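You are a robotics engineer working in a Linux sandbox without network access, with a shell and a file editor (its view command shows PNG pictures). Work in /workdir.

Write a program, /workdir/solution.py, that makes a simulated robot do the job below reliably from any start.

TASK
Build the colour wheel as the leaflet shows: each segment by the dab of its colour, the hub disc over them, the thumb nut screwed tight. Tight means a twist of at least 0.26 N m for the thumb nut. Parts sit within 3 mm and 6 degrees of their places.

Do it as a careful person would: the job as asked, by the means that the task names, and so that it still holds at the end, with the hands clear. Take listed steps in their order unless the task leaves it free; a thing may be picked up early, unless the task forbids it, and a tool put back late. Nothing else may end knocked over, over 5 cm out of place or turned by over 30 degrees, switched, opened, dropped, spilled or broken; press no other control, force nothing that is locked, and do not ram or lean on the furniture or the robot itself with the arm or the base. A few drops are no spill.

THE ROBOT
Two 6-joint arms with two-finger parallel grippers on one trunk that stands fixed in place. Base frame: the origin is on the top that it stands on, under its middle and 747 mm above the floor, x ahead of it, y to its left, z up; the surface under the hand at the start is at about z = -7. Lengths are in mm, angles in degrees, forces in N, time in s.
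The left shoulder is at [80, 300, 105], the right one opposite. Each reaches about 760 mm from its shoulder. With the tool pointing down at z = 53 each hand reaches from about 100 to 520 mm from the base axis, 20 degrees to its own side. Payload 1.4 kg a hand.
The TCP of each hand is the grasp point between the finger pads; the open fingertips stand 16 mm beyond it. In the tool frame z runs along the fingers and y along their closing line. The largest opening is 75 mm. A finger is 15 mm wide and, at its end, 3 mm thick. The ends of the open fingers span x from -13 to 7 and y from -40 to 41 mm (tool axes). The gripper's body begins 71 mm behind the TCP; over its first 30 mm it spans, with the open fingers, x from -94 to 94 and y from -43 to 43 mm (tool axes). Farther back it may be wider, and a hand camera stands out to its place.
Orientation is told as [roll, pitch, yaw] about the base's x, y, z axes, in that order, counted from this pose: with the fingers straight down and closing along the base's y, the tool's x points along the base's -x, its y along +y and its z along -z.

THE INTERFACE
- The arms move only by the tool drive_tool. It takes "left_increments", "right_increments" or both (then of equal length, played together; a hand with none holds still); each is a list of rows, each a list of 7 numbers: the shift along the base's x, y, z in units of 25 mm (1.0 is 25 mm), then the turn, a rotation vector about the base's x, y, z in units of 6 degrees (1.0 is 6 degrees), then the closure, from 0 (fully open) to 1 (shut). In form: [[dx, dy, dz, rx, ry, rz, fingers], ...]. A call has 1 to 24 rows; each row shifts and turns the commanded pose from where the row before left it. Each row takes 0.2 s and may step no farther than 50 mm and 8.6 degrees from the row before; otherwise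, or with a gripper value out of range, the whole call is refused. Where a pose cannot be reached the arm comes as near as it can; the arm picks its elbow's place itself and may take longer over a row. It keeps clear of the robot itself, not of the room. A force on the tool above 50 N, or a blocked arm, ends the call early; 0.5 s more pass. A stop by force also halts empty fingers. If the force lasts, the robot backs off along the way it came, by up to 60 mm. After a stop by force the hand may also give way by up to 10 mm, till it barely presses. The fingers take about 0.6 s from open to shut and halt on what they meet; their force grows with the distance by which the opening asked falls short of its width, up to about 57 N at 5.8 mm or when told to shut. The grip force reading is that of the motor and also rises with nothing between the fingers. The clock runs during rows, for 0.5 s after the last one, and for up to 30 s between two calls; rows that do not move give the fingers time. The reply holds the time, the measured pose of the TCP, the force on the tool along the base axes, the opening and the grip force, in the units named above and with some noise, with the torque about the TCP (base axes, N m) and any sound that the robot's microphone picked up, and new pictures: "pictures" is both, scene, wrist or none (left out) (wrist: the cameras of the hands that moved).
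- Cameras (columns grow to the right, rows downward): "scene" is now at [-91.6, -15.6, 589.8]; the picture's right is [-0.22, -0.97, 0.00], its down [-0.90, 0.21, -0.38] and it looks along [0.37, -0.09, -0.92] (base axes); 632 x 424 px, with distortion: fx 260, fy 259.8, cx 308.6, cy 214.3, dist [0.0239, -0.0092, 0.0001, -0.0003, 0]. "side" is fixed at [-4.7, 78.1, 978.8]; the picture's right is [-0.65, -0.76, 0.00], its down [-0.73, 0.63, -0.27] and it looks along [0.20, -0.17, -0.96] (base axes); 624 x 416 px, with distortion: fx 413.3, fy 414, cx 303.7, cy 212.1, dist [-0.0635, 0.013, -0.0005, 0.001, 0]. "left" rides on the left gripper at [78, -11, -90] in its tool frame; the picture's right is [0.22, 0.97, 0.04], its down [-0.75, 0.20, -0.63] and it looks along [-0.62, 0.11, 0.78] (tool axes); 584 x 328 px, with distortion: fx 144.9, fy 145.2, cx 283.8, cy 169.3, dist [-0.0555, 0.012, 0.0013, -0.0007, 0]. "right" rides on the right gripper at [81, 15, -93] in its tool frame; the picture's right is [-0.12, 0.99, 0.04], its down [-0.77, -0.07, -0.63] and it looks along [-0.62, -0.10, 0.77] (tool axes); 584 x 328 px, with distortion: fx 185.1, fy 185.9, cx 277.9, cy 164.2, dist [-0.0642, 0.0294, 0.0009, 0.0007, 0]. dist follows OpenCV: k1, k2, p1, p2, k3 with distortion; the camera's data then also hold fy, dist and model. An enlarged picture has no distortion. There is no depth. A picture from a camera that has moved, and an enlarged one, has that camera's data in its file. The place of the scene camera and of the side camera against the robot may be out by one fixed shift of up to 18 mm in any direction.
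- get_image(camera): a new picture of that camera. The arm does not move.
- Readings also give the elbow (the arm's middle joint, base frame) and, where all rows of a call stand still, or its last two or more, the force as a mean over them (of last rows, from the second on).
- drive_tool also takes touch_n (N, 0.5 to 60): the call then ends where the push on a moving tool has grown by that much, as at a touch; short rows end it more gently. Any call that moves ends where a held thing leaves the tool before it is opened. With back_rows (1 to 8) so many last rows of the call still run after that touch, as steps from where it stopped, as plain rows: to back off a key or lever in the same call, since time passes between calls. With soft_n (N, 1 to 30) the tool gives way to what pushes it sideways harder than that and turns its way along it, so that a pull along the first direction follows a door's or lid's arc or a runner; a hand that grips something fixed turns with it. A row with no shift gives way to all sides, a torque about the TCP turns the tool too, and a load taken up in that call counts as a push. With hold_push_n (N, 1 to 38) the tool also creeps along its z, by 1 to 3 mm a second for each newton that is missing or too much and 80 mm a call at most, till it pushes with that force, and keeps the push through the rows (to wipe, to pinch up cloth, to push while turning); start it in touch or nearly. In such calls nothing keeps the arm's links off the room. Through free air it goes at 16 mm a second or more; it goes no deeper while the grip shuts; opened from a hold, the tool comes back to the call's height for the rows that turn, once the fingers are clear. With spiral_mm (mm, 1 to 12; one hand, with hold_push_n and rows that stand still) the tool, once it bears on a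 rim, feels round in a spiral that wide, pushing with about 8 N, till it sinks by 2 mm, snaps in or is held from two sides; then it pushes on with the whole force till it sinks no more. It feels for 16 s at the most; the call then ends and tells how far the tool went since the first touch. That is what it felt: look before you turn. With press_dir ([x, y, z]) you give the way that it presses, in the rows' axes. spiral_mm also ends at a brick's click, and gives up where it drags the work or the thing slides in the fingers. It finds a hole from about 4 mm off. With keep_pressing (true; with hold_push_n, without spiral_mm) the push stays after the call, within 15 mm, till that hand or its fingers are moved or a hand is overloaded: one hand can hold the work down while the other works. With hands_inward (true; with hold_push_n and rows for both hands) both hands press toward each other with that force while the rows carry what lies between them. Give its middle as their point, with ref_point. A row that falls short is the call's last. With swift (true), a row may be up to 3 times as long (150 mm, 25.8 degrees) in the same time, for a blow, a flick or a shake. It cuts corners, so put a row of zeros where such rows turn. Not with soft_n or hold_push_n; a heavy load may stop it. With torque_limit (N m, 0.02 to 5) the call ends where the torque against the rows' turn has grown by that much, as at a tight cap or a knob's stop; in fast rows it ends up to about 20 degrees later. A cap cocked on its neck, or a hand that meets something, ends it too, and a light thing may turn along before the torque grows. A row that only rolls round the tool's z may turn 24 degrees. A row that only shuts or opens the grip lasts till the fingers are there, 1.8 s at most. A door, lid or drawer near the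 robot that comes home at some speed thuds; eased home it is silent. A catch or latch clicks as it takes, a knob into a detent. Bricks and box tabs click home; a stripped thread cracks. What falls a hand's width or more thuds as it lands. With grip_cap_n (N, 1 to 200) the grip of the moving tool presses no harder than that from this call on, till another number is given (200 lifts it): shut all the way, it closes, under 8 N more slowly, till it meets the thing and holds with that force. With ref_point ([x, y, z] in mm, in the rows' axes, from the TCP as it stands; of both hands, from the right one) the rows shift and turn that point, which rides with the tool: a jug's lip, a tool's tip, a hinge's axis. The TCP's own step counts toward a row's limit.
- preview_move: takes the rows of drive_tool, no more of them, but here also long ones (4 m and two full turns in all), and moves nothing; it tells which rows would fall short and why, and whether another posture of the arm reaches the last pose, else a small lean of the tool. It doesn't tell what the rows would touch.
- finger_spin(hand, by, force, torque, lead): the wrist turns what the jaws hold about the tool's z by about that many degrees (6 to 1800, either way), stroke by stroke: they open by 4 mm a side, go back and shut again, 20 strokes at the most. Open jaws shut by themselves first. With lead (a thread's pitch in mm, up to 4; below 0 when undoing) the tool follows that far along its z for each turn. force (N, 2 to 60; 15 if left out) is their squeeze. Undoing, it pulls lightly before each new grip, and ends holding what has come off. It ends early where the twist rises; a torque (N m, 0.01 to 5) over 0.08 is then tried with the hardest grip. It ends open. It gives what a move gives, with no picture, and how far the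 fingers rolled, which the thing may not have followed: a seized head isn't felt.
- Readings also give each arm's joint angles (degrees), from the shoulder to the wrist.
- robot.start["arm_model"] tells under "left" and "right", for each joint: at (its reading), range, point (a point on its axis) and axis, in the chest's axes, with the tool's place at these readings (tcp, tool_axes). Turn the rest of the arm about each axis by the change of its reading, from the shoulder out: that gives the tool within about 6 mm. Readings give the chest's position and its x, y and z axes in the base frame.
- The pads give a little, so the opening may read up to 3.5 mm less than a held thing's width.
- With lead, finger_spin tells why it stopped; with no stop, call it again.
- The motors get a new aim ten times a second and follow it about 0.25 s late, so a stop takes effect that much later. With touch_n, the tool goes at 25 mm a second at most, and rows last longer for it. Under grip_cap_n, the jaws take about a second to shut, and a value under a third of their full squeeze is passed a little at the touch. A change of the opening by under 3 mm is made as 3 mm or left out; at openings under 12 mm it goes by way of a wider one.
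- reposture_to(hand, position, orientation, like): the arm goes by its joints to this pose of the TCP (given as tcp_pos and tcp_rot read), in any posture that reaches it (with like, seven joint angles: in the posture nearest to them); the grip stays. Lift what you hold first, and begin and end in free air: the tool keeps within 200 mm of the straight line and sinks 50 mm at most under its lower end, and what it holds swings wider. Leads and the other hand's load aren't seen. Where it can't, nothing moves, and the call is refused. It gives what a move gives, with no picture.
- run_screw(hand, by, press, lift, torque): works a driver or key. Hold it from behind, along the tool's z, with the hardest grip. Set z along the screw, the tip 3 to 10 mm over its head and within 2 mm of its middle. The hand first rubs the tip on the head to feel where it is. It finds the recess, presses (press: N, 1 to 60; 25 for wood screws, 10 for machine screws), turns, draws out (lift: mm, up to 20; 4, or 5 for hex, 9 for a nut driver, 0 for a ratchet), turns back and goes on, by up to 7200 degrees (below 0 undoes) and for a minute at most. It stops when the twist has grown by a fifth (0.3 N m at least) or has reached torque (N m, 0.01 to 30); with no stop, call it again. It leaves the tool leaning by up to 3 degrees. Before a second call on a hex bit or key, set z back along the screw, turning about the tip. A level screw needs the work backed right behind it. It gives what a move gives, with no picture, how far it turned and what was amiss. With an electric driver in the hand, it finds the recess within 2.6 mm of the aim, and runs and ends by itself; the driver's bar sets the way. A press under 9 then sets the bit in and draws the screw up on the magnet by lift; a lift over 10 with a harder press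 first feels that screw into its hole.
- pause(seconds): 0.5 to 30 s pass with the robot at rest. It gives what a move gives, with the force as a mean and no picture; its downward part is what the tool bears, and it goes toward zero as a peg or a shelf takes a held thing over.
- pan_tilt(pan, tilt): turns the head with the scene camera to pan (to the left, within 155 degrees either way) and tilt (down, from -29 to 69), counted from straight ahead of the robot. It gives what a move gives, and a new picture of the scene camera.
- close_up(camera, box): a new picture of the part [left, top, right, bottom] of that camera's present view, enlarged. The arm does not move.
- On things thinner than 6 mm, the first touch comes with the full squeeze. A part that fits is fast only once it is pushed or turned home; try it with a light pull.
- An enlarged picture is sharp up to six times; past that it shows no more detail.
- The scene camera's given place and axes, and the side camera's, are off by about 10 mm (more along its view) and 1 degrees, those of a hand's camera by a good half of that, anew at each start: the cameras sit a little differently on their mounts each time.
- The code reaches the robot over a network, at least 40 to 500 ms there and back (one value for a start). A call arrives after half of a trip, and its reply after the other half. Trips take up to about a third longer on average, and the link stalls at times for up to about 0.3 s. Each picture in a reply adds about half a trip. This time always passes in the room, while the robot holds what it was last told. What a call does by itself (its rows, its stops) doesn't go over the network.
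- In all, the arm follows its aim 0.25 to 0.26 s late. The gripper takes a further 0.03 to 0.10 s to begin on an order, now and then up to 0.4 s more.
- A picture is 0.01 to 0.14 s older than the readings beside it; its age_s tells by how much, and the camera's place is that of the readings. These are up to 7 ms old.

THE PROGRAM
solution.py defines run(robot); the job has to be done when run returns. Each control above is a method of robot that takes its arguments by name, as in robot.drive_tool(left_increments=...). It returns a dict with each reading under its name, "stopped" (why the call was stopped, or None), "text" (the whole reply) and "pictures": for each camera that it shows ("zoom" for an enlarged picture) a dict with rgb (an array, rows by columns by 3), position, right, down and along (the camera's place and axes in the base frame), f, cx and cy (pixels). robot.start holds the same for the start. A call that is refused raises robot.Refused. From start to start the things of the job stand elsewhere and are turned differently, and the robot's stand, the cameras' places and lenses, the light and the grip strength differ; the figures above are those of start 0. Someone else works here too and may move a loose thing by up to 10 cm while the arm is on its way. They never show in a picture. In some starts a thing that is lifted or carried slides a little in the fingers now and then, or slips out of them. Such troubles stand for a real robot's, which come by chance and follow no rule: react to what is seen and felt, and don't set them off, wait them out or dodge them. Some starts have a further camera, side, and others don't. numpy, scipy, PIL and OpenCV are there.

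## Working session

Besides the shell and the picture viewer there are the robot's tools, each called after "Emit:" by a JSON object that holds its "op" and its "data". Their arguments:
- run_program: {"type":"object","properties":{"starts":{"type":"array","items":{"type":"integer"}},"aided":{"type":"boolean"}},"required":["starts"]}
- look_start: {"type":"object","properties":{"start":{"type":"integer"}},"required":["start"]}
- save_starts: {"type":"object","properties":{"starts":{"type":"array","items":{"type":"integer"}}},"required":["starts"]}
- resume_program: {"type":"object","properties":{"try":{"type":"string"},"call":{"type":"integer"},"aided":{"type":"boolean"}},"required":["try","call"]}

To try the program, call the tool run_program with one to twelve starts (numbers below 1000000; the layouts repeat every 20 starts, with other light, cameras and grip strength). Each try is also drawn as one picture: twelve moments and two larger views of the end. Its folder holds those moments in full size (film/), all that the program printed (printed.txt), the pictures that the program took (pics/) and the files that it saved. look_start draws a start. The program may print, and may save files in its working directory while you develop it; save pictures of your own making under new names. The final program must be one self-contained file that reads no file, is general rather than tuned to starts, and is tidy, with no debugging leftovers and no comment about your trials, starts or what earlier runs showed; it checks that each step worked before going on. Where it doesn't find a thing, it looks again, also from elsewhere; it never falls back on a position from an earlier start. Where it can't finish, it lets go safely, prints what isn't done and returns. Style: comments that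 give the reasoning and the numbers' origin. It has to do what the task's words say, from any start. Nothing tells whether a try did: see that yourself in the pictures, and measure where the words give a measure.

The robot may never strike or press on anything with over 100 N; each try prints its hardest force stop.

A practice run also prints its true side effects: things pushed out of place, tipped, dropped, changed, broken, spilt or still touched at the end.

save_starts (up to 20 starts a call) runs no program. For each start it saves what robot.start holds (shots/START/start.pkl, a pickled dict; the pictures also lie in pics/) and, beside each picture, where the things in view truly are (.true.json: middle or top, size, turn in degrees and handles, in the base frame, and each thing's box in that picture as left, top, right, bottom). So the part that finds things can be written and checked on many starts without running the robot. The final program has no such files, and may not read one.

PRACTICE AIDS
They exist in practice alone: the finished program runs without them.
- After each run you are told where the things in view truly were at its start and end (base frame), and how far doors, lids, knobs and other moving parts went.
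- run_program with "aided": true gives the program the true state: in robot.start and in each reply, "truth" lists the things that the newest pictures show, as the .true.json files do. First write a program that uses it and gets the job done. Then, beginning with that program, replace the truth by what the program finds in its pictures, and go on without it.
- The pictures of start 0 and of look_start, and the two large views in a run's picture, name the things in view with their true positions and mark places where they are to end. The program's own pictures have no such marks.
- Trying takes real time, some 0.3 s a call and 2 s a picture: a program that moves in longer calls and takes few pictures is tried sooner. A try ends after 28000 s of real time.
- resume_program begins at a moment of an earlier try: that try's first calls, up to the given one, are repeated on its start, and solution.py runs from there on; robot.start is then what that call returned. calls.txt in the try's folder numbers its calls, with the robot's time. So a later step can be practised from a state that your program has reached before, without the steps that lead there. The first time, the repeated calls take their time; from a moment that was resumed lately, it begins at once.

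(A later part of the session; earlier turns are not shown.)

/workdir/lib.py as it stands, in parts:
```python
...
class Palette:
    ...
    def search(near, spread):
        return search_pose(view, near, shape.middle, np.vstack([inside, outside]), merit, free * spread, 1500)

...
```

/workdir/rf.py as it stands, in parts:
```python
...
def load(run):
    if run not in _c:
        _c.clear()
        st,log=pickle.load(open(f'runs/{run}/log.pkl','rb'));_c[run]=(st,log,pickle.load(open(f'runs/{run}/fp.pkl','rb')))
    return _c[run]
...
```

```bash
cd /workdir && cat > nt.py <<'E'
# trace with the nut's true pose
import sys,re,pickle
d='runs/'+sys.argv[1];lo,hi=int(sys.argv[2]),int(sys.argv[3]);name=sys.argv[4] if sys.argv[4:] else 'nut'
st,LOG=pickle.load(open(d+'/log.pkl','rb'));last=None
for l in open(d+'/trace.txt'):
    m=re.match(r'\[(\d+)\]',l)
    if m and lo<=int(m[1])<=hi and not re.search(r'part \w+ 0\.[0-3]|park|let_go',l):
        t=[(x['centre'],x['tilt']) for x in LOG[int(m[1])-1][2].get('truth',[]) if name in x['name'].split()] if int(m[1]) else last
        print(re.sub(r' +',' ',re.sub(r' T \[.*?\]| True','',l.rstrip()))[:170],*(t if t!=last else ''));last=t
E
python nt.py 021_start71 0 100
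```

```text
[0] fit_part nut
[0] survey nut
[2] part Nut 1.00 [ 102.2 -139.1 -0.3][-0. 0. 4.4] from start [-1.3 2.2 -0.3] [-0. 0. 0.1] ([384.0, -147.0, 29.0], 180)
[2] attempt nut right
[2] inspect nut right
[3] move r 2 [1.6 0.8 2.1] [ 0.3 -0.2 -0.7] F [-0.2 0. 0.5] op 47.9 0.1 q46 [ 74. -55.]
[4] part Nut 0.99 [ 106.8 -137. -6.3][0. 0.1 4.4] from start [ 4.8 1.7 -6. ] [ 0.1 0.1 -0. ]
[4] stand_up right
[4] grasp nut right
[5] move r 3 [-1.8 -0.1 -0.1] [-0.6 -0. 0.7] F [-0.4 -0.5 0.1] op 47.9 0.0 q46 [ 28. -47.]
[6] part Nut 0.77 [ 108. -133.8 18.7][161.7 -78.7 0. ] from start [ 1.3 3.1 -0.4] [-0.1 -0.2 -0. ]
[7] move r 1 [-0.1 0.5 -0.8] [0.1 0.1 0.1] F [1.3 0. 0.9] op 47.9 0.0 q46 [ 25. -45.]
[8] move r 1 [0.2 0.2 0.1] [ 0.3 -0.1 0. ] F [-1.9 -0.6 1.1] op 47.9 0.1 q46 [ 25. -45.]
[9] move r 0 F [0.3 0.7 0.7] op 27.9 36.4 q46 [ 24. -45.] ([385.0, -146.0, 29.0], 180)
[10] NOTE drive_tool ['stopped in row 23 (right hand): the held thing left the tool; the commanded pose is now the measured one'] ([325.0, -202.0, 32.0], 81)
[10] TROUBLE in stand_up stopped in row 23 (right hand): the held thing left the tool; the commanded pose is now the measured one
[10] TROUBLE in attempt stopped in row 23 (right hand): the held thing left the tool; the commanded pose is now the measured one
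[11] move r 0 F [-0.2 0.9 -0.6] op 42.5 0.0 q46 [82. 39.]
[12] move r 2 [-0.2 0.7 -3.4] [-0.5 -6.7 -4.2] F [ 2.7 -0.4 0.7] op 42.5 0.1 q46 [84. 40.]
[13] move r 2 [-0.2 -0.1 3.8] [ 0.8 -0.3 0.1] F [0.8 0.3 1.8] op 42.5 0.0 q46 [ 79. -12.]
[13] survey nut
[15] part Nut 0.76 [ 49.8 -198.4 -0.1][ 0. -0. 4.2] from start [ 2.6 -1.7 -0.1] [ 0. -0. -0.1]
[16] part Nut 0.48 [ 7.5 -65.6 28.7][-9.5 1.3 3.8] from start [ 2.2 0.1 -0. ] [-9.5 1.7 -0.4]
[16] part Nut 0.44 [ 0.8 -64.1 38.4][-0.8 2.9 5.1] from start [ 2.8 -0.8 0. ] [-0.7 2.9 0.8]
[16] part Nut 0.42 [ 15.2 -64.7 17.5][-0.8 0.1 3.8] from start [ 2.2 -0.2 0. ] [-0.8 0.2 -0.5]
[16] part Nut 0.52 [ 20.7 -37.8 29. ][-14.7 -6.2 -1.1] from start [ 0.9 -4.7 0. ] [-14.9 -5.7 -5.4]
[16] part Nut 0.43 [ 13.5 -36.1 38.4][-3.2 -1.6 12.6] from start [ 1.5 -5.5 0. ] [-3.3 -1.5 8.3]
[16] part Nut 0.41 [ 28.1 -34.4 17.5][-0.3 -1.2 4.6] from start [ 1.4 -4.6 0. ] [-0.3 -1.2 0.3]
[16] part Nut 0.57 [-53.1 -46.1 28.7][-1.5 -8.6 4.3] from start [ 4.1 -0.2 0.1] [-1.8 -8.5 0. ]
[16] part Nut 0.57 [-58.3 -45.9 38.6][-1.5 -9. 4.2] from start [ 4.5 -0.2 0.1] [-1.9 -8.9 -0. ]
[16] part Nut 0.54 [-49.3 -46.3 17.5][-1.1 -2.3 4.3] from start [ 3. -0.2 0. ] [-1.2 -2.3 -0. ]
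[17] part Nut 0.85 [ 49.8 -198.5 -0. ][ 0. -0. 4.3] from start [ 2.1 -1.2 -0. ] [ 0. -0. 0.]
[17] attempt nut right
[17] inspect nut right
[18] move r 2 [ 0.5 -2. 1.6] [ 0.1 -0.3 -0. ] F [2.8 0.7 1.9] op 48.6 0.1 q46 [70. -0.]
[19] part Nut 0.64 [ 54.2 -195.8 -4.7][0.2 0. 4.3] from start [ 4.6 2.3 -4.7] [ 0.1 0. -0. ]
[19] stand_up right
[19] grasp nut right
[20] move r 3 [1.2 1.5 0.6] [ 0.1 -0.2 -0. ] F [-0.5 -1.6 4. ] op 48.3 0.0 q46 [ 45. -87.]
[21] part Nut 0.97 [ 60.4 -203.6 10.6][-51.7 -62.8 3.5] from start [-1.4 -0.1 0.2] [-0. -0. 0.]
[22] move r 1 [1.9 1.4 5.6] [ 0.1 -0.2 0. ] F [-1.8 -0.5 10.2] op 48.3 0.1 q46 [ 45. -87.]
[23] move r 1 [1.8 0.1 5.3] [ 0.7 -1. -0.2] F [-4.6 -5. 11.4] op 48.3 0.0 q46 [ 44. -87.]
[24] move r 1 [1.4 1.4 5. ] [ 0.5 -0.7 -0. ] F [-3.8 -4.9 15. ] op 47.9 0.0 q46 [ 44. -87.]
[25] move r 1 [1.8 1. 5.2] [ 0.4 -0.9 0. ] F [-4.7 -4.1 18.9] op 47.9 0.2 q46 [ 44. -87.]
[25] TROUBLE in grasp the fingers don't get to the nut
[25] TROUBLE in stand_up the fingers don't get to the nut
[25] TROUBLE in attempt the fingers don't get to the nut
[26] move r 0 F [-2.6 -4.3 19.2] op 47.9 0.2 q46 [ 44. -87.]
[27] move r 2 [ -4.4 -5.6 -24.4] [-2.7 2.3 0.2] F [ 0.1 -0.5 -0.9] op 48.6 0.1 q46 [ 53. -85.]
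[28] move r 2 [-2.9 1.2 -1.7] [-0.3 -0.4 -0. ] F [0.1 0.4 0.4] op 48.6 0.0 q46 [ 78. -11.]
[28] survey nut
[30] part Nut 0.76 [ 49.8 -198.4 -0.1][ 0. -0. 4.2] from start [ 2.6 -1.6 -0.1] [ 0. -0. -0.1]
[31] part Nut 0.48 [ 10.1 -65.3 29. ][-10.7 -10.9 4.9] from start [2.3 0.6 0. ] [-11.1 -10.5 0.7]
[31] part Nut 0.44 [ 3.3 -64.4 38.9][-11.4 -10.5 4.5] from start [2.4 1.1 0. ] [-11.7 -10.1 0.2]
[31] part Nut 0.44 [ 15.2 -66. 17.5][0.4 1.2 4.9] from start [ 2.3 -1.8 0. ] [0.5 1.2 0.6]
[31] part Nut 0.49 [ 20.8 -35.6 28.6][-4.4 -2.9 -2.2] from start [ 1.6 -4.8 0. ] [-4.5 -2.7 -6.5]
[31] part Nut 0.49 [ 14. -35.9 38.4][-1.7 -0.9 -0.5] from start [ 2.2 -5.5 0. ] [-1.8 -0.9 -4.8]
[31] part Nut 0.45 [ 27.9 -34.6 17.5][-1.2 0.2 4.5] from start [ 1.5 -4.6 0. ] [-1.2 0.2 0.2]
[31] part Nut 0.56 [-52.8 -45.9 28.7][-1.8 -8.9 4.5] from start [ 4.3 -0.9 0.1] [-2.1 -8.8 0.2]
[31] part Nut 0.61 [-57.8 -45.6 38.7][ -1.5 -10. 4. ] from start [ 4.8 -0.8 0.1] [ -1.9 -10. -0.2]
[31] part Nut 0.55 [-49.1 -46.1 17.5][-1.2 -2.6 4.1] from start [ 3.2 -0.9 0. ] [-1.3 -2.6 -0.2]
[32] part Nut 0.86 [ 49.8 -198.4 -0. ][ 0. -0. 4.4] from start [ 2.1 -1.2 -0. ] [ 0. -0. 0.1]
[32] attempt nut right
[32] inspect nut right
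[33] move r 2 [1.8 0. 5. ] [ 0.6 -0.1 -0.2] F [ 1.2 -0.3 -0.2] op 48.6 0.0 q46 [ 70. -26.]
[34] part Nut 0.55 [ 53.1 -193.5 -4.6][-0. -0. 4.3] from start [ 3.6 4.6 -4.6] [-0. 0. -0.]
[34] stand_up right
[34] grasp nut right
[35] move r 3 [-0.8 -0.3 -0.1] [ 0.4 -0.2 -0.1] F [-2.4 -1.1 7. ] op 48.3 0.0 q46 [ 45. -87.]
[36] part Nut 0.97 [ 60.5 -203.6 11. ][-44.2 -68.4 -7.2] from start [-0.4 -0.7 0.3] [-0. -0. 0.]
[37] move r 1 [ 0. -0.2 5.3] [ 0.1 -0.2 -0.1] F [-1.6 -0.8 8.9] op 48.3 0.0 q46 [ 45. -87.]
[38] move r 1 [-0.3 0.3 4.9] [ 0.2 -0.2 -0.1] F [-3.3 -3.1 12.4] op 47.9 0.0 q46 [ 45. -87.]
[39] move r 1 [0.2 0.7 5.3] [ 0.1 -0.3 0.3] F [-2.4 -2.3 16. ] op 47.9 0.1 q46 [ 45. -87.]
[40] move r 1 [ 0.7 -0.6 3.5] [ 0.1 -0.2 -0.1] F [-5.3 -5. 20.6] op 47.9 0.2 q46 [ 45. -87.]
[40] TROUBLE in grasp the fingers don't get to the nut
[40] TROUBLE in stand_up the fingers don't get to the nut
[40] TROUBLE in attempt the fingers don't get to the nut
[41] move r 0 F [-4.7 -4.9 20.6] op 47.9 0.0 q46 [ 45. -87.]
[42] move r 2 [ -0.5 -2.8 -22.5] [-1.8 0.8 -0.1] F [ 0.1 -0.3 -0.9] op 48.6 0.0 q46 [ 53. -84.]
[43] move r 2 [ 1.1 0.4 -0.9] [-0.4 -0.6 -0. ] F [-1.2 1.1 -2. ] op 48.6 0.0 q46 [ 77. -11.]
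[43] survey nut
[45] part Nut 0.77 [ 49.9 -198.5 -0.1][0. 0. 4.2] from start [ 2.6 -1.8 -0.1] [ 0. -0. -0.1]
[46] part Nut 0.45 [ 8.1 -65. 28.7][-9.1 1.2 4.6] from start [2.9 0.6 0. ] [-9. 1.5 0.3]
[46] part Nut 0.45 [ 1.2 -64.1 38.5][-7.2 3.9 6.5] from start [3.4 0.6 0. ] [-7. 4.2 2.2]
[46] part Nut 0.43 [ 15.6 -63.8 17.5][-0.2 -0.4 4.5] from start [2.5 0.5 0. ] [-0.2 -0.4 0.2]
[46] part Nut 0.49 [ 22.4 -33.7 28.6][ 4.5 -7. -0.9] from start [ 1.1 -4.8 -0. ] [ 4.2 -7.2 -5.2]
[46] part Nut 0.50 [ 14.5 -34.4 38.4][ 2.1 -4.3 -0.6] from start [ 0.9 -4.8 -0. ] [ 1.9 -4.4 -4.9]
[46] part Nut 0.49 [ 29. -34.3 17.5][0. 0.8 4.4] from start [ 1.6 -4.6 0. ] [0.1 0.8 0.1]
[46] part Nut 0.55 [-52.5 -46.4 28.8][-3.4 -9.5 4.1] from start [ 3.4 -1. 0.1] [-3.8 -9.4 -0.2]
[46] part Nut 0.54 [-57.6 -45.6 38.7][ -1.9 -10.3 4.4] from start [ 3.9 -0.8 0.1] [ -2.2 -10.2 0.1]
[46] part Nut 0.50 [-49.3 -45.7 17.5][-0.7 -2.2 4. ] from start [ 2. -0.6 0. ] [-0.8 -2.1 -0.3]
[47] part Nut 0.85 [ 49.9 -198.4 -0. ][ 0. -0. 4.4] from start [ 2.2 -1.2 -0. ] [ 0. -0. 0.1]
[47] attempt nut right
[47] inspect nut right
[48] move r 2 [-1.8 1.1 2.5] [ 0.5 -0.5 -0.3] F [0.7 0.2 0. ] op 48.6 0.1 q46 [69. 27.]
[49] part Nut 0.64 [ 55. -197.3 -5.5][ 0.1 -0. 4.4] from start [ 5.2 0.7 -5.5] [0.1 0. 0. ]
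[49] stand_up right
[49] grasp nut right
[50] move r 3 [ 0.1 -1. 0.4] [ 0.4 -0.4 -0.1] F [-1.7 -2.7 7.8] op 48.3 0.0 q46 [ 45. -87.]
[51] part Nut 0.96 [ 60.7 -203.9 10.7][-38.7 -72.1 -15. ] from start [-0.9 0. 0.2] [-0. -0. 0.]
[52] move r 1 [ 0.8 -0.5 5.6] [ 0.2 -0.3 0. ] F [-2.4 -2.5 7.5] op 48.3 0.1 q46 [ 45. -87.]
[53] move r 1 [ 0.2 -0.2 5.7] [-0.1 -0.1 -0.1] F [-4.3 -5.6 12.8] op 47.9 0.1 q46 [ 45. -87.]
[54] move r 1 [ 0.7 -0. 5.6] [ 0.1 -0.5 0.2] F [-4.3 -4.5 17.3] op 47.9 0.1 q46 [ 45. -87.]
[55] move r 1 [ 0.5 -0. 5.2] [ 0.1 -0.5 0.1] F [-5.9 -5. 20.8] op 47.9 0.1 q46 [ 45. -87.]
[55] TROUBLE in grasp the fingers don't get to the nut
[55] TROUBLE in stand_up the fingers don't get to the nut
[55] TROUBLE in attempt the fingers don't get to the nut
[56] move r 0 F [-5.2 -6.5 19.3] op 47.9 0.1 q46 [ 45. -87.]
[57] move r 2 [ -0.7 -0.4 -25.5] [-0.8 1. -0.1] F [ 0. 0.8 -1. ] op 48.6 0.0 q46 [ 52. -84.]
[58] move r 2 [ 0.7 1.9 -0.6] [-0.4 -0. 0.7] F [-0.5 -0.9 -1.7] op 48.6 0.0 q46 [ 78. -12.]
[58] survey nut
[60] part Nut 0.79 [ 50. -198.5 -0.2][ 0. -0. 4.4] from start [ 2.8 -1.8 -0.2] [ 0. -0. 0.1]
[61] part Nut 0.44 [ 8.2 -64.6 28.6][-5.8 1.7 5.6] from start [3.1 0.3 0. ] [-5.8 1.9 1.3]
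[61] part Nut 0.43 [ 1.2 -64.1 38.5][-3.3 4.4 5.7] from start [ 3.5 -0.2 0. ] [-3.2 4.5 1.4]
[61] part Nut 0.41 [ 15.7 -64.2 17.5][-0.7 0.6 4.4] from start [ 2.8 0.2 -0. ] [-0.7 0.6 0.1]
[61] part Nut 0.51 [ 20.8 -33.6 28.5][3.1 0.7 0.4] from start [ 1.3 -4.4 -0. ] [ 3.1 0.6 -3.9]
[61] part Nut 0.45 [ 13.1 -36.8 38.6][-10.4 -0.2 9.9] from start [ 0.3 -4.5 -0. ] [-10.4 0.2 5.7]
[61] part Nut 0.45 [ 28.6 -34.1 17.5][ 0.2 -0.6 4.5] from start [ 0.9 -4.4 0. ] [ 0.2 -0.6 0.2]
[61] part Nut 0.59 [-52.4 -45.4 28.8][-1.2 -9.3 4.3] from start [ 3.7 -0.5 0.1] [-1.5 -9.3 -0. ]
[61] part Nut 0.55 [-57.7 -45.3 38.6][-1.1 -9. 4. ] from start [ 4. -0.6 0.1] [-1.4 -8.9 -0.3]
[61] part Nut 0.54 [-48.9 -45.7 17.5][-1.1 -2.4 4.2] from start [ 2.4 -0.5 0. ] [-1.2 -2.3 -0.1]
[62] part Nut 0.87 [ 49.9 -198.4 -0. ][ 0. -0. 4.3] from start [ 2.2 -1.2 -0. ] [ 0. -0. 0.]
[62] attempt nut right
[62] inspect nut right
[63] move r 2 [ 0.6 -0.2 4.8] [ 0. -0.4 -0.6] F [-1.1 0. 0.3] op 48.6 0.1 q46 [70. 53.]
[64] part Nut 0.67 [ 52.6 -197.6 -2.4][ 0.1 -0.1 4.3] from start [ 2.8 0.6 -2.4] [ 0.1 -0.1 -0. ]
[64] stand_up right
[64] grasp nut right
[65] move r 3 [-2.1 0.7 -1.8] [-0.1 0. -0.2] F [0.1 0. 0.8] op 48.6 0.0 q46 [49. 69.]
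[66] part Nut 0.96 [ 62.2 -204.1 11.9][-39.2 -72. -14.2] from start [0.6 0.4 1.8] [ 0. -0. 0.]
[67] move r 1 [0.7 0.8 0.3] [ 0. -0.3 0.3] F [-0.3 -0.5 0.2] op 48.6 0.1 q46 [48. 69.]
[68] move r 1 [ 0.1 -0.8 0.2] [-0.1 -0.1 0. ] F [2.1 1.1 0. ] op 48.6 0.2 q46 [48. 68.]
[69] move r 0 F [-0.1 -0.5 -0.1] op 27.5 32.5 q46 [48. 68.] ([324.0, -202.0, 32.0], 81)
[70] move r 3 [-0.2 -0.2 -0.4] [-1. 0.3 0. ] F [-0.7 -0.5 -0.8] op 27.5 32.5 q46 [49. 80.] ([290.0, -223.0, 44.0], 22)
[71] move r 1 [ 0.3 -0.1 0.3] [ 0.1 -0.2 0.1] F [0.1 0. 0.8] op 27.5 32.4 q46 [46. 80.] ([291.0, -222.0, 33.0], 21)
[72] move r 0 F [-1.7 -0.4 0.5] op 42.5 0.1 q46 [46. 80.] ([292.0, -227.0, 29.0], 0)
[73] move r 2 [-0.2 0.8 -2.1] [ 0.7 0.3 -0.2] F [ 0.6 0.1 -0.6] op 42.5 0.2 q46 [59. 75.]
[74] move r 2 [-0.2 -1.1 0.6] [ 0.5 0.2 -0.4] F [-0.9 1.4 -2. ] op 42.5 0.1 q46 [ 79. -12.]
[74] survey nut
[76] part Nut 0.93 [ 19. -226.9 -0.1][0. 0.1 4.2] from start [ 7.5 -6.5 -0.1] [ 0. 0.1 -0.1]
[76] attempt nut right
[76] inspect nut right
[77] move r 2 [-1.1 0. 3.1] [-0.3 -0.1 0.6] F [-0.5 -0.6 0.8] op 48.6 0.2 q46 [70. 77.]
[78] part Nut 0.83 [ 23.3 -227.7 -1.9][-0.3 -0.1 4.1] from start [ 4.2 -1. -1.8] [-0.3 -0.1 -0. ]
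[78] grasp nut right
[79] move r 3 [ 0.5 1.2 -0.2] [-0.2 0.1 0.2] F [0. 0.7 0. ] op 48.6 0.1 q46 [56. 77.]
[80] part Nut 0.93 [ 22.7 -227.2 -1.6][-0.3 -0.1 4.1] from start [-0.6 0.6 0.3] [-0. -0. 0.]
[81] move r 1 [ 0.5 0.6 -0.7] [-0.1 -0.1 0.1] F [-0.5 0.3 0.2] op 48.6 0.1 q46 [55. 77.]
[82] move r 1 [-0.8 0.5 -0.4] [-0.2 0.2 -0.1] F [2.7 0.5 0.8] op 48.6 0.0 q46 [55. 77.]
[83] move r 1 [ 0. -1. -0.1] [-0.1 0.1 -0.2] F [-0.2 0.8 -0.3] op 48.6 0.0 q46 [55. 77.]
[84] move r 0 F [0.2 0. 0.7] op 27.9 35.7 q46 [54. 77.] ([291.0, -227.0, 29.0], 0)
[84] screw_nut nut right
[84] onto_stud nut right
[84] lift nut right
[85] move r 2 [ 1.3 0.7 -4.1] [ 0.1 -0.2 0. ] F [ 1.6 0.5 -0.7] op 27.9 36.1 q46 [70. 77.] ([293.0, -227.0, 93.0], 0)
[87] move r 1 [-0.6 -1.4 2.2] [ 0.1 0.4 -0.5] F [ 0.4 -0.2 -1. ] op 27.9 36.5 q46 [ 74. -100.] ([290.0, -1.0, 99.0], 1)
[88] part Nut 0.93 held [ 1.2 0.2 13.2] from start [ 1.6 0.2 -2.7] [-0.1 0. -0. ]
[88] frame 1.00 [-0.3 0.2 0.2][-0.1 0. 0.2]
[89] move r 1 [-0.7 0.2 0.7] [0.1 0.1 0.2] F [ 0.4 0.2 -0.8] op 27.9 36.1 q46 [ 71. -101.] ([288.0, 1.0, 86.0], 1)
[90] part Nut 0.97 held [ 1.3 0.2 13.2] from start [ 0. -0. -0.] [-0. -0. -0.]
[90] frame 1.00 [-0.3 0.3 0.4][-0.1 0. 0.2]
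[91] move r 1 [-1.3 0.2 0.7] [0. 0.1 0.1] F [1.7 1.5 0.4] op 27.9 36.1 q46 [ 71. -101.] ([287.0, 1.0, 84.0], 1)
[92] move r 1 [-0. -0.5 -0.7] [-0.5 0.1 0.1] F [-0.1 -0.8 -0.4] op 27.9 36.7 q46 [ 71. -101.] ([288.0, 1.0, 82.0], 1)
[93] move r 1 [ 0.8 0.4 -1.4] [ 0. -0.2 0. ] F [ 0.4 1. -0.7] op 27.9 35.8 q46 [ 70. -101.] ([289.0, 2.0, 80.0], 1)
[94] move r 1 [ 0.1 0.2 -0.9] [-0.2 0. 0. ] F [ 0.9 0. -1. ] op 27.9 35.8 q46 [ 70. -101.]
[95] move r 1 [ 0. 0.3 -1. ] [-0.1 -0. 0.1] F [ 0.2 -0.5 -1.3] op 27.9 35.7 q46 [ 70. -101.]
[96] move r 1 [ 0.2 -0.5 -0.8] [-0.2 0. -0. ] F [ 0. 0.9 -0.2] op 27.9 35.7 q46 [ 70. -101.] ([288.0, 2.0, 80.0], 1)
[97] move r 1 [ 0.6 -1.1 3.8] [ 0.1 -0.3 -0.2] F [ 0. -1.5 2. ] op 27.9 36.1 q46 [ 68. -100.] ([289.0, 0.0, 74.0], 0)
[97] DOWN -5.2
[97] DOWN -5.2
[98] move r 1 [ 0.4 -1.1 1.5] [ 0. -0.3 -0.2] F [-0.2 -1.3 -1.8] op 27.9 52.8 q46 [ 68. -100.]
[100] move r 28 [1.2 1.1 1.6] [-0.7 0.9 0.6] F [1.3 1.6 0. ] op 27.9 53.1 q46 [ 71. 101.] ([289.0, 1.0, 73.0], 0)
```

View /workdir/runs/021_start71/film.png

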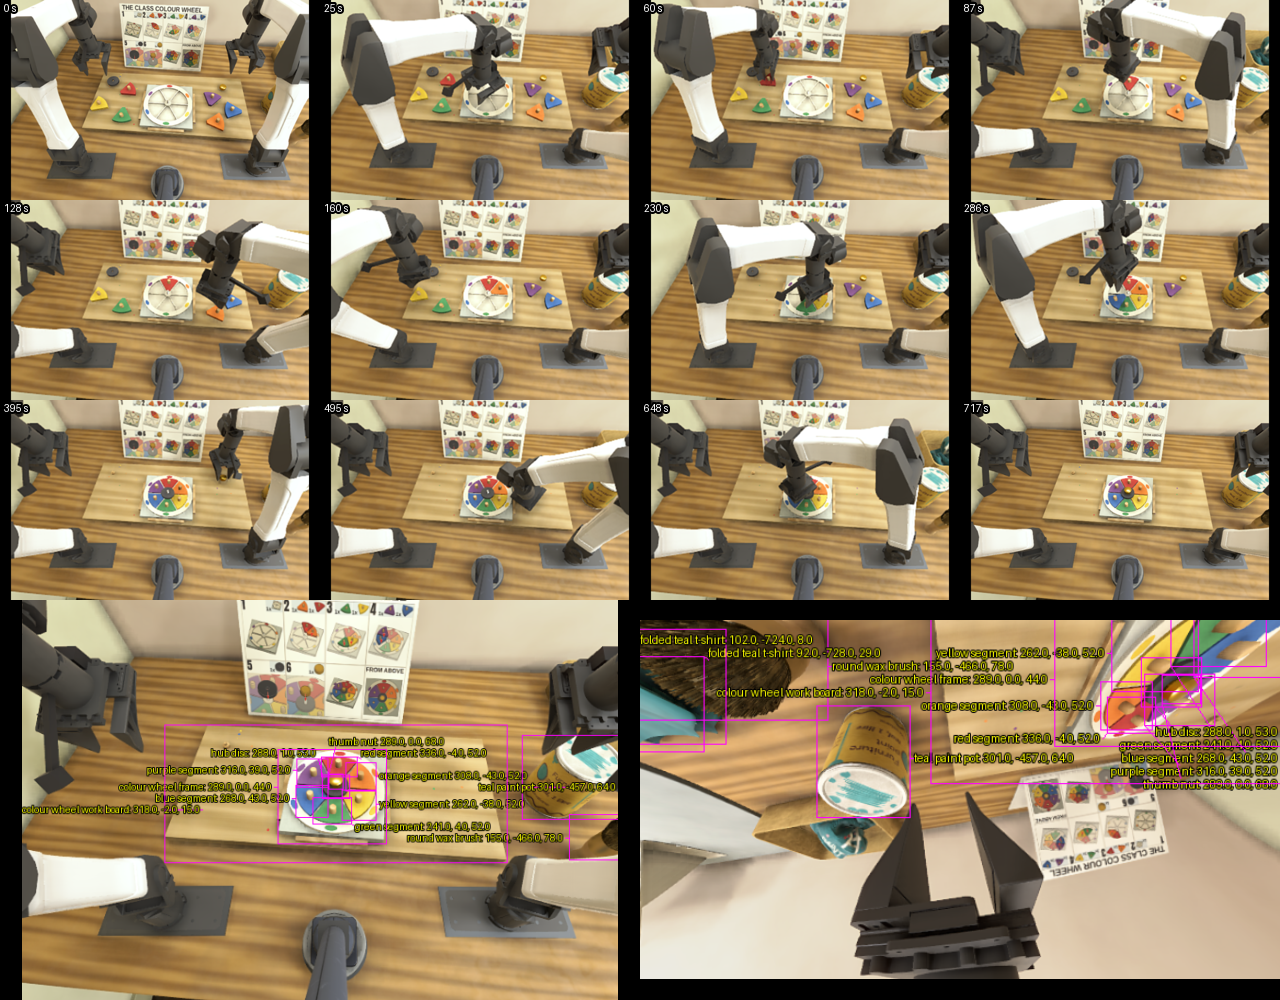

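```bash
cd /workdir && python - <<'E'
import pickle,glob,numpy as np
for d in sorted(glob.glob('runs/0[12]*')):
    try: st,LOG=pickle.load(open(d+'/log.pkl','rb'))
    except Exception: continue
    last={}
    for i,r in enumerate([st]+[l[2] for l in LOG]):
        for x in r.get('truth',[]):
            if any(w in x['name'] for w in('pot','brush','cup','leaflet')):
                s=(x['centre'],x['yaw'])
                if x['name'] in last and s!=last[x['name']]: print(d,i,x['name'],last[x['name']],s)
                last[x['name']]=s
st,LOG=pickle.load(open('runs/021_start71/log.pkl','rb'))
print([x for x in st['truth'] if 'pot' in x['name']])
for n in (9,10,22,70): print(n,[(k,LOG[n-1][2]['right_'+k]) for k in('tcp_pos','tcp_rot','joint angles','opening')])
E
python nt.py 020_start71 69 80 red
```

```text
runs/021_start71 72 teal paint pot ([300.0, -456.0, 64.0], -150.0) ([300.0, -456.0, 64.0], -151.0)
runs/021_start71 73 teal paint pot ([300.0, -456.0, 64.0], -151.0) ([301.0, -457.0, 64.0], -152.0)
[{'name': 'teal paint pot', 'centre': [300.0, -456.0, 64.0], 'size': [110.0, 110.0, 132.0], 'yaw': -150.0, 'tilt': 0, 'foot_top_z': [-2.0, 130.0]}]
9 [('tcp_pos', [382.0, -150.7, 37.0]), ('tcp_rot', [0.5, -39.5, 67.3]), ('joint angles', [15.6, 5.6, 0.0, 123.6, 24.2, 59.8, -44.5]), ('opening', 27.9)]
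10 [('tcp_pos', [297.0, -219.2, 111.7]), ('tcp_rot', [8.0, 32.5, -46.5]), ('joint angles', [-4.9, 15.2, 0.0, 103.1, 81.8, 62.8, 39.0]), ('opening', 6.5)]
22 [('tcp_pos', [322.4, -194.7, 53.3]), ('tcp_rot', [-3.5, 32.3, 134.0]), ('joint angles', [48.3, 2.5, 0.0, 130.9, 45.3, 122.4, -87.0]), ('opening', 48.3)]
70 [('tcp_pos', [286.7, -225.0, 44.1]), ('tcp_rot', [-2.7, 36.3, -99.2]), ('joint angles', [-15.4, 0.8, 0.0, 137.7, 49.3, 54.3, 80.4]), ('opening', 27.5)]
[69] part Segment 0.91 [ 3. -2.2 21.8][-0.1 -6.4 0.2] from start [15.5 -1.4 -1.1] [-0.3 -6.4 -4. ] ([339.0, -5.0, 56.0], 9)
[69] part Segment 0.91 [-4.6 -3.3 33.2][ 0.2 -3.9 1.1] from start [16. -1.3 -1.8] [ 0. -3.9 -3.2]
[69] grasp red right
[70] move r 2 [-1.7 -0.9 4.9] [ 0.5 -0.4 0.1] F [-0.5 0.4 0. ] op 33.7 0.1 q46 [83. 96.]
[71] part Segment 0.96 [ 5.7 -0.8 15.3][-0.3 -7.8 0.2] from start [ 9.4 1.1 -14.6] [-0.6 -3.8 -0.9]
[72] move r 3 [-0.6 2.8 2.5] [-0.2 0.1 0.1] F [ 0. -0.5 0.5] op 33.7 0.1 q46 [66. 98.]
[73] part Segment 0.74 [ 6.8 -1.3 15.6][-0.4 -7.8 -0.3] from start [ 1. -0.9 0.3] [-0.1 -0. -0.4]
[74] move r 1 [-0.4 -1.3 -1.3] [-0.3 0.1 0. ] F [0.4 0.2 1.2] op 33.7 0.0 q46 [64. 98.]
[75] move r 1 [ 0.7 1. -0.5] [-0. -0.2 0.1] F [0.1 1.2 1.2] op 33.7 0.1 q46 [64. 98.]
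[76] move r 1 [ 0.7 0.3 -0.5] [-0.1 -0.1 0.1] F [-0.4 1. 0.3] op 33.7 0.1 q46 [64. 98.]
[77] move r 1 [ 0.2 0.5 -1.1] [ 0.2 -0.2 -0.1] F [-2.2 -1.7 -0.5] op 33.7 0.0 q46 [63. 98.] ([339.0, -5.0, 56.0], 8)
[78] move r 0 F [0.8 1.4 2.5] op 12.9 32.3 q46 [63. 98.] ([339.0, -6.0, 56.0], 9)
[78] place_segment red right
[78] lift red right
[79] NOTE drive_tool ['stopped in row 6 (right hand): the held thing left the tool; the commanded pose is now the measured one'] ([336.0, -3.0, 52.0], 0)
[79] TROUBLE in lift stopped in row 6 (right hand): the held thing left the tool; the commanded pose is now the measured one
[79] TROUBLE in place_segment stopped in row 6 (right hand): the held thing left the tool; the commanded pose is now the measured one
[80] move r 0 F [0.4 0.3 0.4] op 27.9 0.1 q46 [80. 96.]
```

```bash
cd /workdir && ls && wc -l src/* && cat src/a_geom.py src/b_shapes.py
```

```text
build.sh
crop.py
dr.py
dv.py
fp.pkl
g1.py
g2.py
g3.py
g4.py
g5.py
g6.py
g7.py
geo.py
lib.py
log.pkl
mont.py
n1.py
n2.py
n3.py
n4.py
n5.py
nt.py
ov.pkl
ov.py
ovm.py
pics
raw.py
rep.py
replay.py
rf.py
runs
s1.py
s10.py
s11.py
s12.py
s13.py
s2.py
s3.py
s4.py
s5.py
s6.py
s7.py
s8.py
s9.py
shots
solution.py
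src
src_v1
src_v2
src_v3
st2.sh
start0
state.py
summ.py
t1.py
t2.py
t3.py
t4.py
t5.py
t6.py
t7.py
t8.py
t9.py
trace.txt
tw.py
v1.py
v2.py
v3.py
   59 src/a_geom.py
  170 src/b_shapes.py
  347 src/c_vision.py
  223 src/d_arm.py
  531 src/e_job.py
   66 src/z_dev.py
   30 src/z_drop.py
 1426 total
import contextlib
import copy

import cv2
import numpy as np
from scipy.optimize import least_squares
from scipy.spatial.transform import Rotation

# ---------------------------------------------------------------- poses
# A pose is a 4 x 4 matrix. Lengths are in mm and angles in degrees throughout.

UP = np.array([0.0, 0.0, 1.0])


def pose(shift=(0, 0, 0), turn=(0, 0, 0)):
    """Pose from a shift and a rotation vector."""
    out = np.eye(4)
    out[:3, :3] = cv2.Rodrigues(np.radians(np.asarray(turn, float)))[0]
    out[:3, 3] = shift
    return out


def yawed(angle):
    return pose(turn=(0, 0, angle))


def inv(p):
    return np.linalg.inv(p)


def apply(p, points):
    return np.asarray(points, float) @ p[:3, :3].T + p[:3, 3]


def about(point, turn):
    """Rotation about a point."""
    return pose(point, turn) @ pose(-np.asarray(point, float))


def turn_of(p):
    return Rotation.from_matrix(p[:3, :3]).as_rotvec(degrees=True)


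def yaw_of(p):
    return np.degrees(np.arctan2(p[1, 0] - p[0, 1], p[0, 0] + p[1, 1]))


def tilt_of(p):
    return np.degrees(np.arccos(np.clip(p[..., 2, 2], -1, 1)))


def wrap(angle):
    return (angle + 180) % 360 - 180


def norm(v):
    return np.linalg.norm(v, axis=-1)


# ---------------------------------------------------------------- the kit's shapes
# Sizes are measured from enlarged pictures, for a frame 200 mm square. The whole kit
# differs from that by one factor, which the calibration finds.

COLOURS = ("red", "orange", "yellow", "green", "blue", "purple")  # the leaflet's order
DAB_ANGLE = {c: -60.0 * i for i, c in enumerate(COLOURS)}  # clockwise, as on the leaflet

# Frame: origin on the board under the stud, x toward the red dab.
BOARD_X, BOARD_Y, TABLE_Z = (-117.0, 176.0), 323.0, -20.0
FRAME_HALF, BASE_Z, FLOOR_Z, RIB_Z, RING_Z = 100.0, 17.0, 17.5, 25.0, 25.5
RING_IN, RING_OUT, RIB_HALF = 80.55, 98.5, 1.45
DAB_R, DAB_ALONG, DAB_ACROSS, DAB_Z = 89.6, 12.0, 6.0, 25.8
BOSS_R, BOSS_Z, STUD_Z = 13.3, 29.7, 50.5
# Segment: origin on its underside at the middle of its arc's circle, x toward the arc.
SEG_R, SEG_THICK, SEG_CORNER, SEG_TIP = 79.25, 11.1, (69.5, 38.0), (13.9, 5.9)
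KNOB_X, KNOB_R, KNOB_Z = 54.2, 6.95, 29.1
SEG_SEAT = 0.65  # this far out from the stud, a segment has even play all round
# Disc and nut: origin in the middle of the underside.
DISC_R, DISC_THICK, DISC_HOLE, DISC_REST = 26.3, 8.7, 4.7, 6.8
NUT_R, NUT_HOLE = 14.13, 4.25
# Radius and height of the nut's rims: collar, head, and the chamfer of its closed top.
NUT_PROFILE = ((8.8, 0), (8.8, 4.9), (NUT_R, 7.0), (NUT_R, 17.9), (12.0, 19.9))


def arc(radius, z, n, centre=(0, 0), span=(0, 360), across=None):
    """Rows of point, tangent and outward normal along a level circle or ellipse."""
    a = np.radians(span[0] + (span[1] - span[0]) * (np.arange(n) + 0.5) / n)
    c, s, zero, ry = np.cos(a), np.sin(a), np.zeros(n), across or radius
    rows = np.c_[centre[0] + radius * c, centre[1] + ry * s, zero + z,
                 -radius * s, ry * c, zero, ry * c, radius * s, zero]
    rows[:, 3:] /= norm(rows[:, 3:6])[:, None]
    return rows


def line(a, b, z, n):
    """The same rows along a level line; outward is to its right."""
    a, b = np.array(a, float), np.array(b, float)
    dx, dy = (b - a) / norm(b - a)
    points = a + np.outer((np.arange(n) + 0.5) / n, b - a)
    return np.c_[points, np.tile([z, dx, dy, 0, dy, -dx, 0], (n, 1))]


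def flanks(radius, z0, z1, eye, n, centre=(0, 0)):
    """The same rows along the two side outlines of an upright cylinder."""
    to_eye = eye[:2] - centre
    graze = np.arccos(min(1.0, radius / norm(to_eye)))
    rows = []
    for a in np.arctan2(to_eye[1], to_eye[0]) + np.array([-graze, graze]):
        c, s = np.cos(a), np.sin(a)
        rows += [[centre[0] + radius * c, centre[1] + radius * s, z, 0, 0, 1, c, s, 0]
                 for z in np.linspace(z0, z1, n)]
    return np.array(rows)


def turned(rows, angle):
    return (rows.reshape(-1, 3) @ yawed(angle)[:3, :3].T).reshape(rows.shape)


def raised(rows, dz):
    return rows + np.r_[0, 0, dz, np.zeros(6)]


def facing(rows, eye):
    """How far the eye stands in front of the wall that belongs to each row."""
    return ((eye - rows[:, :3]) * rows[:, 6:]).sum(1)


def prism(foot, height, eye, shaded):
    """The edges at which a prism's colour ends, as the eye sees it, and its other edges.

    If its sides are `shaded`, only the top shows the colour."""
    front = facing(foot, eye)
    top = raised(foot, height)
    if shaded:
        return top, foot[front > 0.25 * norm(eye)]
    return np.vstack([foot[front > 0], top[front <= 0]]), top[front > 0.25 * norm(eye)]


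class Frame:
    """edges(eye) gives the edges where the colour changes, then all other sharp ones."""
    middle = np.array([0, 0, RING_Z])
    dabs = [turned(arc(DAB_ACROSS, DAB_Z, 20, (DAB_R, 0), across=DAB_ALONG), a)
            for a in DAB_ANGLE.values()]

    def edges(self, eye, shaded=False):
        rib = np.vstack([line((20, y), (74, y), RIB_Z, 7) for y in (-RIB_HALF, RIB_HALF)])
        corner = np.vstack([line((FRAME_HALF, y), (FRAME_HALF, 1.5 * y), BASE_Z, 4)
                            for y in (-64, 64)])
        others = [arc(RING_IN, RING_Z, 60), arc(RING_OUT, RING_Z, 72), arc(BOSS_R, BOSS_Z, 18)]
        others += [turned(rib, a) for a in range(30, 360, 60)]
        others += [turned(corner, a) for a in range(0, 360, 90)]
        return np.vstack(self.dabs), np.vstack(others)


class Segment:
    """A `sunk` one lies in the wheel, which hides the foot of its sides."""
    middle = np.array([50.0, 0, SEG_THICK])
    handle = np.array([KNOB_X, 0, SEG_THICK + 2.5])  # the lowest that the fingertips go
    rest_z, width, waist = 0.0, 2 * KNOB_R, SEG_THICK / 2
    opening = width + 20
    look_alike = (0, 120, 240)  # it is nearly an equilateral triangle

    def __init__(self, sunk=False):
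        self.sunk = sunk
        (cx, cy), (tx, ty) = SEG_CORNER, SEG_TIP
        half = np.degrees(np.arctan2(cy, cx))
        self.foot = np.vstack([line((tx, -ty), (cx, -cy), 0, 22),
                               arc(SEG_R, 0, 26, span=(-half, half)),
                               line((cx, cy), (tx, ty), 0, 22), line((tx, ty), (tx, -ty), 0, 4)])
        knob = arc(KNOB_R, SEG_THICK, 12, (KNOB_X, 0))
        self.solids = [np.vstack([self.foot, raised(self.foot, SEG_THICK)])[:, :3],
                       np.vstack([knob, raised(knob, KNOB_Z - SEG_THICK)])[:, :3]]

    def edges(self, eye, shaded=False):
        outline, inner = prism(self.foot, SEG_THICK, eye, shaded or self.sunk)
        root = arc(KNOB_R, SEG_THICK, 16, (KNOB_X, 0))
        knob = [root[facing(root, eye) > 0], flanks(KNOB_R, SEG_THICK + 2, KNOB_Z - 3, eye, 4, (KNOB_X, 0))]
        return outline, np.vstack(knob if self.sunk else knob + [inner])


class Disc:
    middle = np.array([0, 0, DISC_THICK / 2])
    handle = np.array([0, 0, 0.5])
    rest_z, width, waist, look_alike = DISC_REST, 2 * DISC_R, DISC_THICK / 2, (0,)
    opening = width + 20
    foot = arc(DISC_R, 0, 60)
    solids = [np.vstack([foot, raised(foot, DISC_THICK)])[:, :3]]

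    def edges(self, eye, shaded=False):
        outline, inner = prism(self.foot, DISC_THICK, eye, shaded)
        return outline, np.vstack([inner, arc(DISC_HOLE, DISC_THICK, 20)])


class Nut:
    radii, heights = np.array(NUT_PROFILE).T
    rest_z, width, waist, look_alike = 0.0, 2 * NUT_R, heights[2:4].mean(), (0,)
    middle = np.array([0, 0, waist])
    handle = np.array([0, 0, 4.0])
    opening = width + 20
    foot = arc(NUT_R, heights[2], 48)
    rims = np.vstack([arc(r, z, int(3.4 * r)) for r, z in ((NUT_HOLE, 0), *NUT_PROFILE)])
    rims[:, 8] = np.sign(rims[:, 2] - waist)  # seen from the side, outward is along the axis
    solids = [rims[:, :3]]

    def edges(self, eye, shaded=False):
        """From any side, as it may have fallen over: each line of sight is probed for brass."""
        walls = [flanks(self.radii[i], self.heights[i] + 1, self.heights[i + 1] - 1, eye, 3 + i) for i in (0, 2)]
        rows = np.vstack([self.rims, *walls])
        sight = (eye - rows[:, :3]) / norm(eye - rows[:, :3])[:, None]
        probes = rows[:, :3] + np.multiply.outer([[1], [-1]] * np.geomspace(0.5, 24, 10), sight)
        inside = norm(probes[..., :2]) < np.interp(probes[..., 2], self.heights, self.radii, 0, 0) - 0.01
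        hidden, backed = inside.any(1)
        sharp = rows[:, 2] < self.heights[-1]
        return rows[~hidden & ~backed], rows[~hidden & backed & sharp]


FRAME, SUNK, NUT = Frame(), Segment(sunk=True), Nut()
SHAPES = {**dict.fromkeys(COLOURS, Segment()), "disc": Disc(), "nut": NUT}

# One finger in tool axes, as slices of z, span in x and thickness from its pad outward.
FINGER = np.array([[(x, y, z) for x in span for y in (0, thick)] for z, span, thick in
                   ((16, (-6, 7), 3.5), (-5, (-20, 7), 8), (-20, (-30, 5), 17), (-60, (-55, -5), 35))])
# The two outer edges of the gripper body's front, which is 71 mm behind the TCP, with 10 to spare.
BODY = np.array([(x, y, -61) for x in (-94, 94) for y in np.linspace(-43, 43, 7)])


def fingers(opening):
    return np.array([(FINGER + [0, opening / 2, 0]) * [1, side, 1] for side in (-1, 1)])
```

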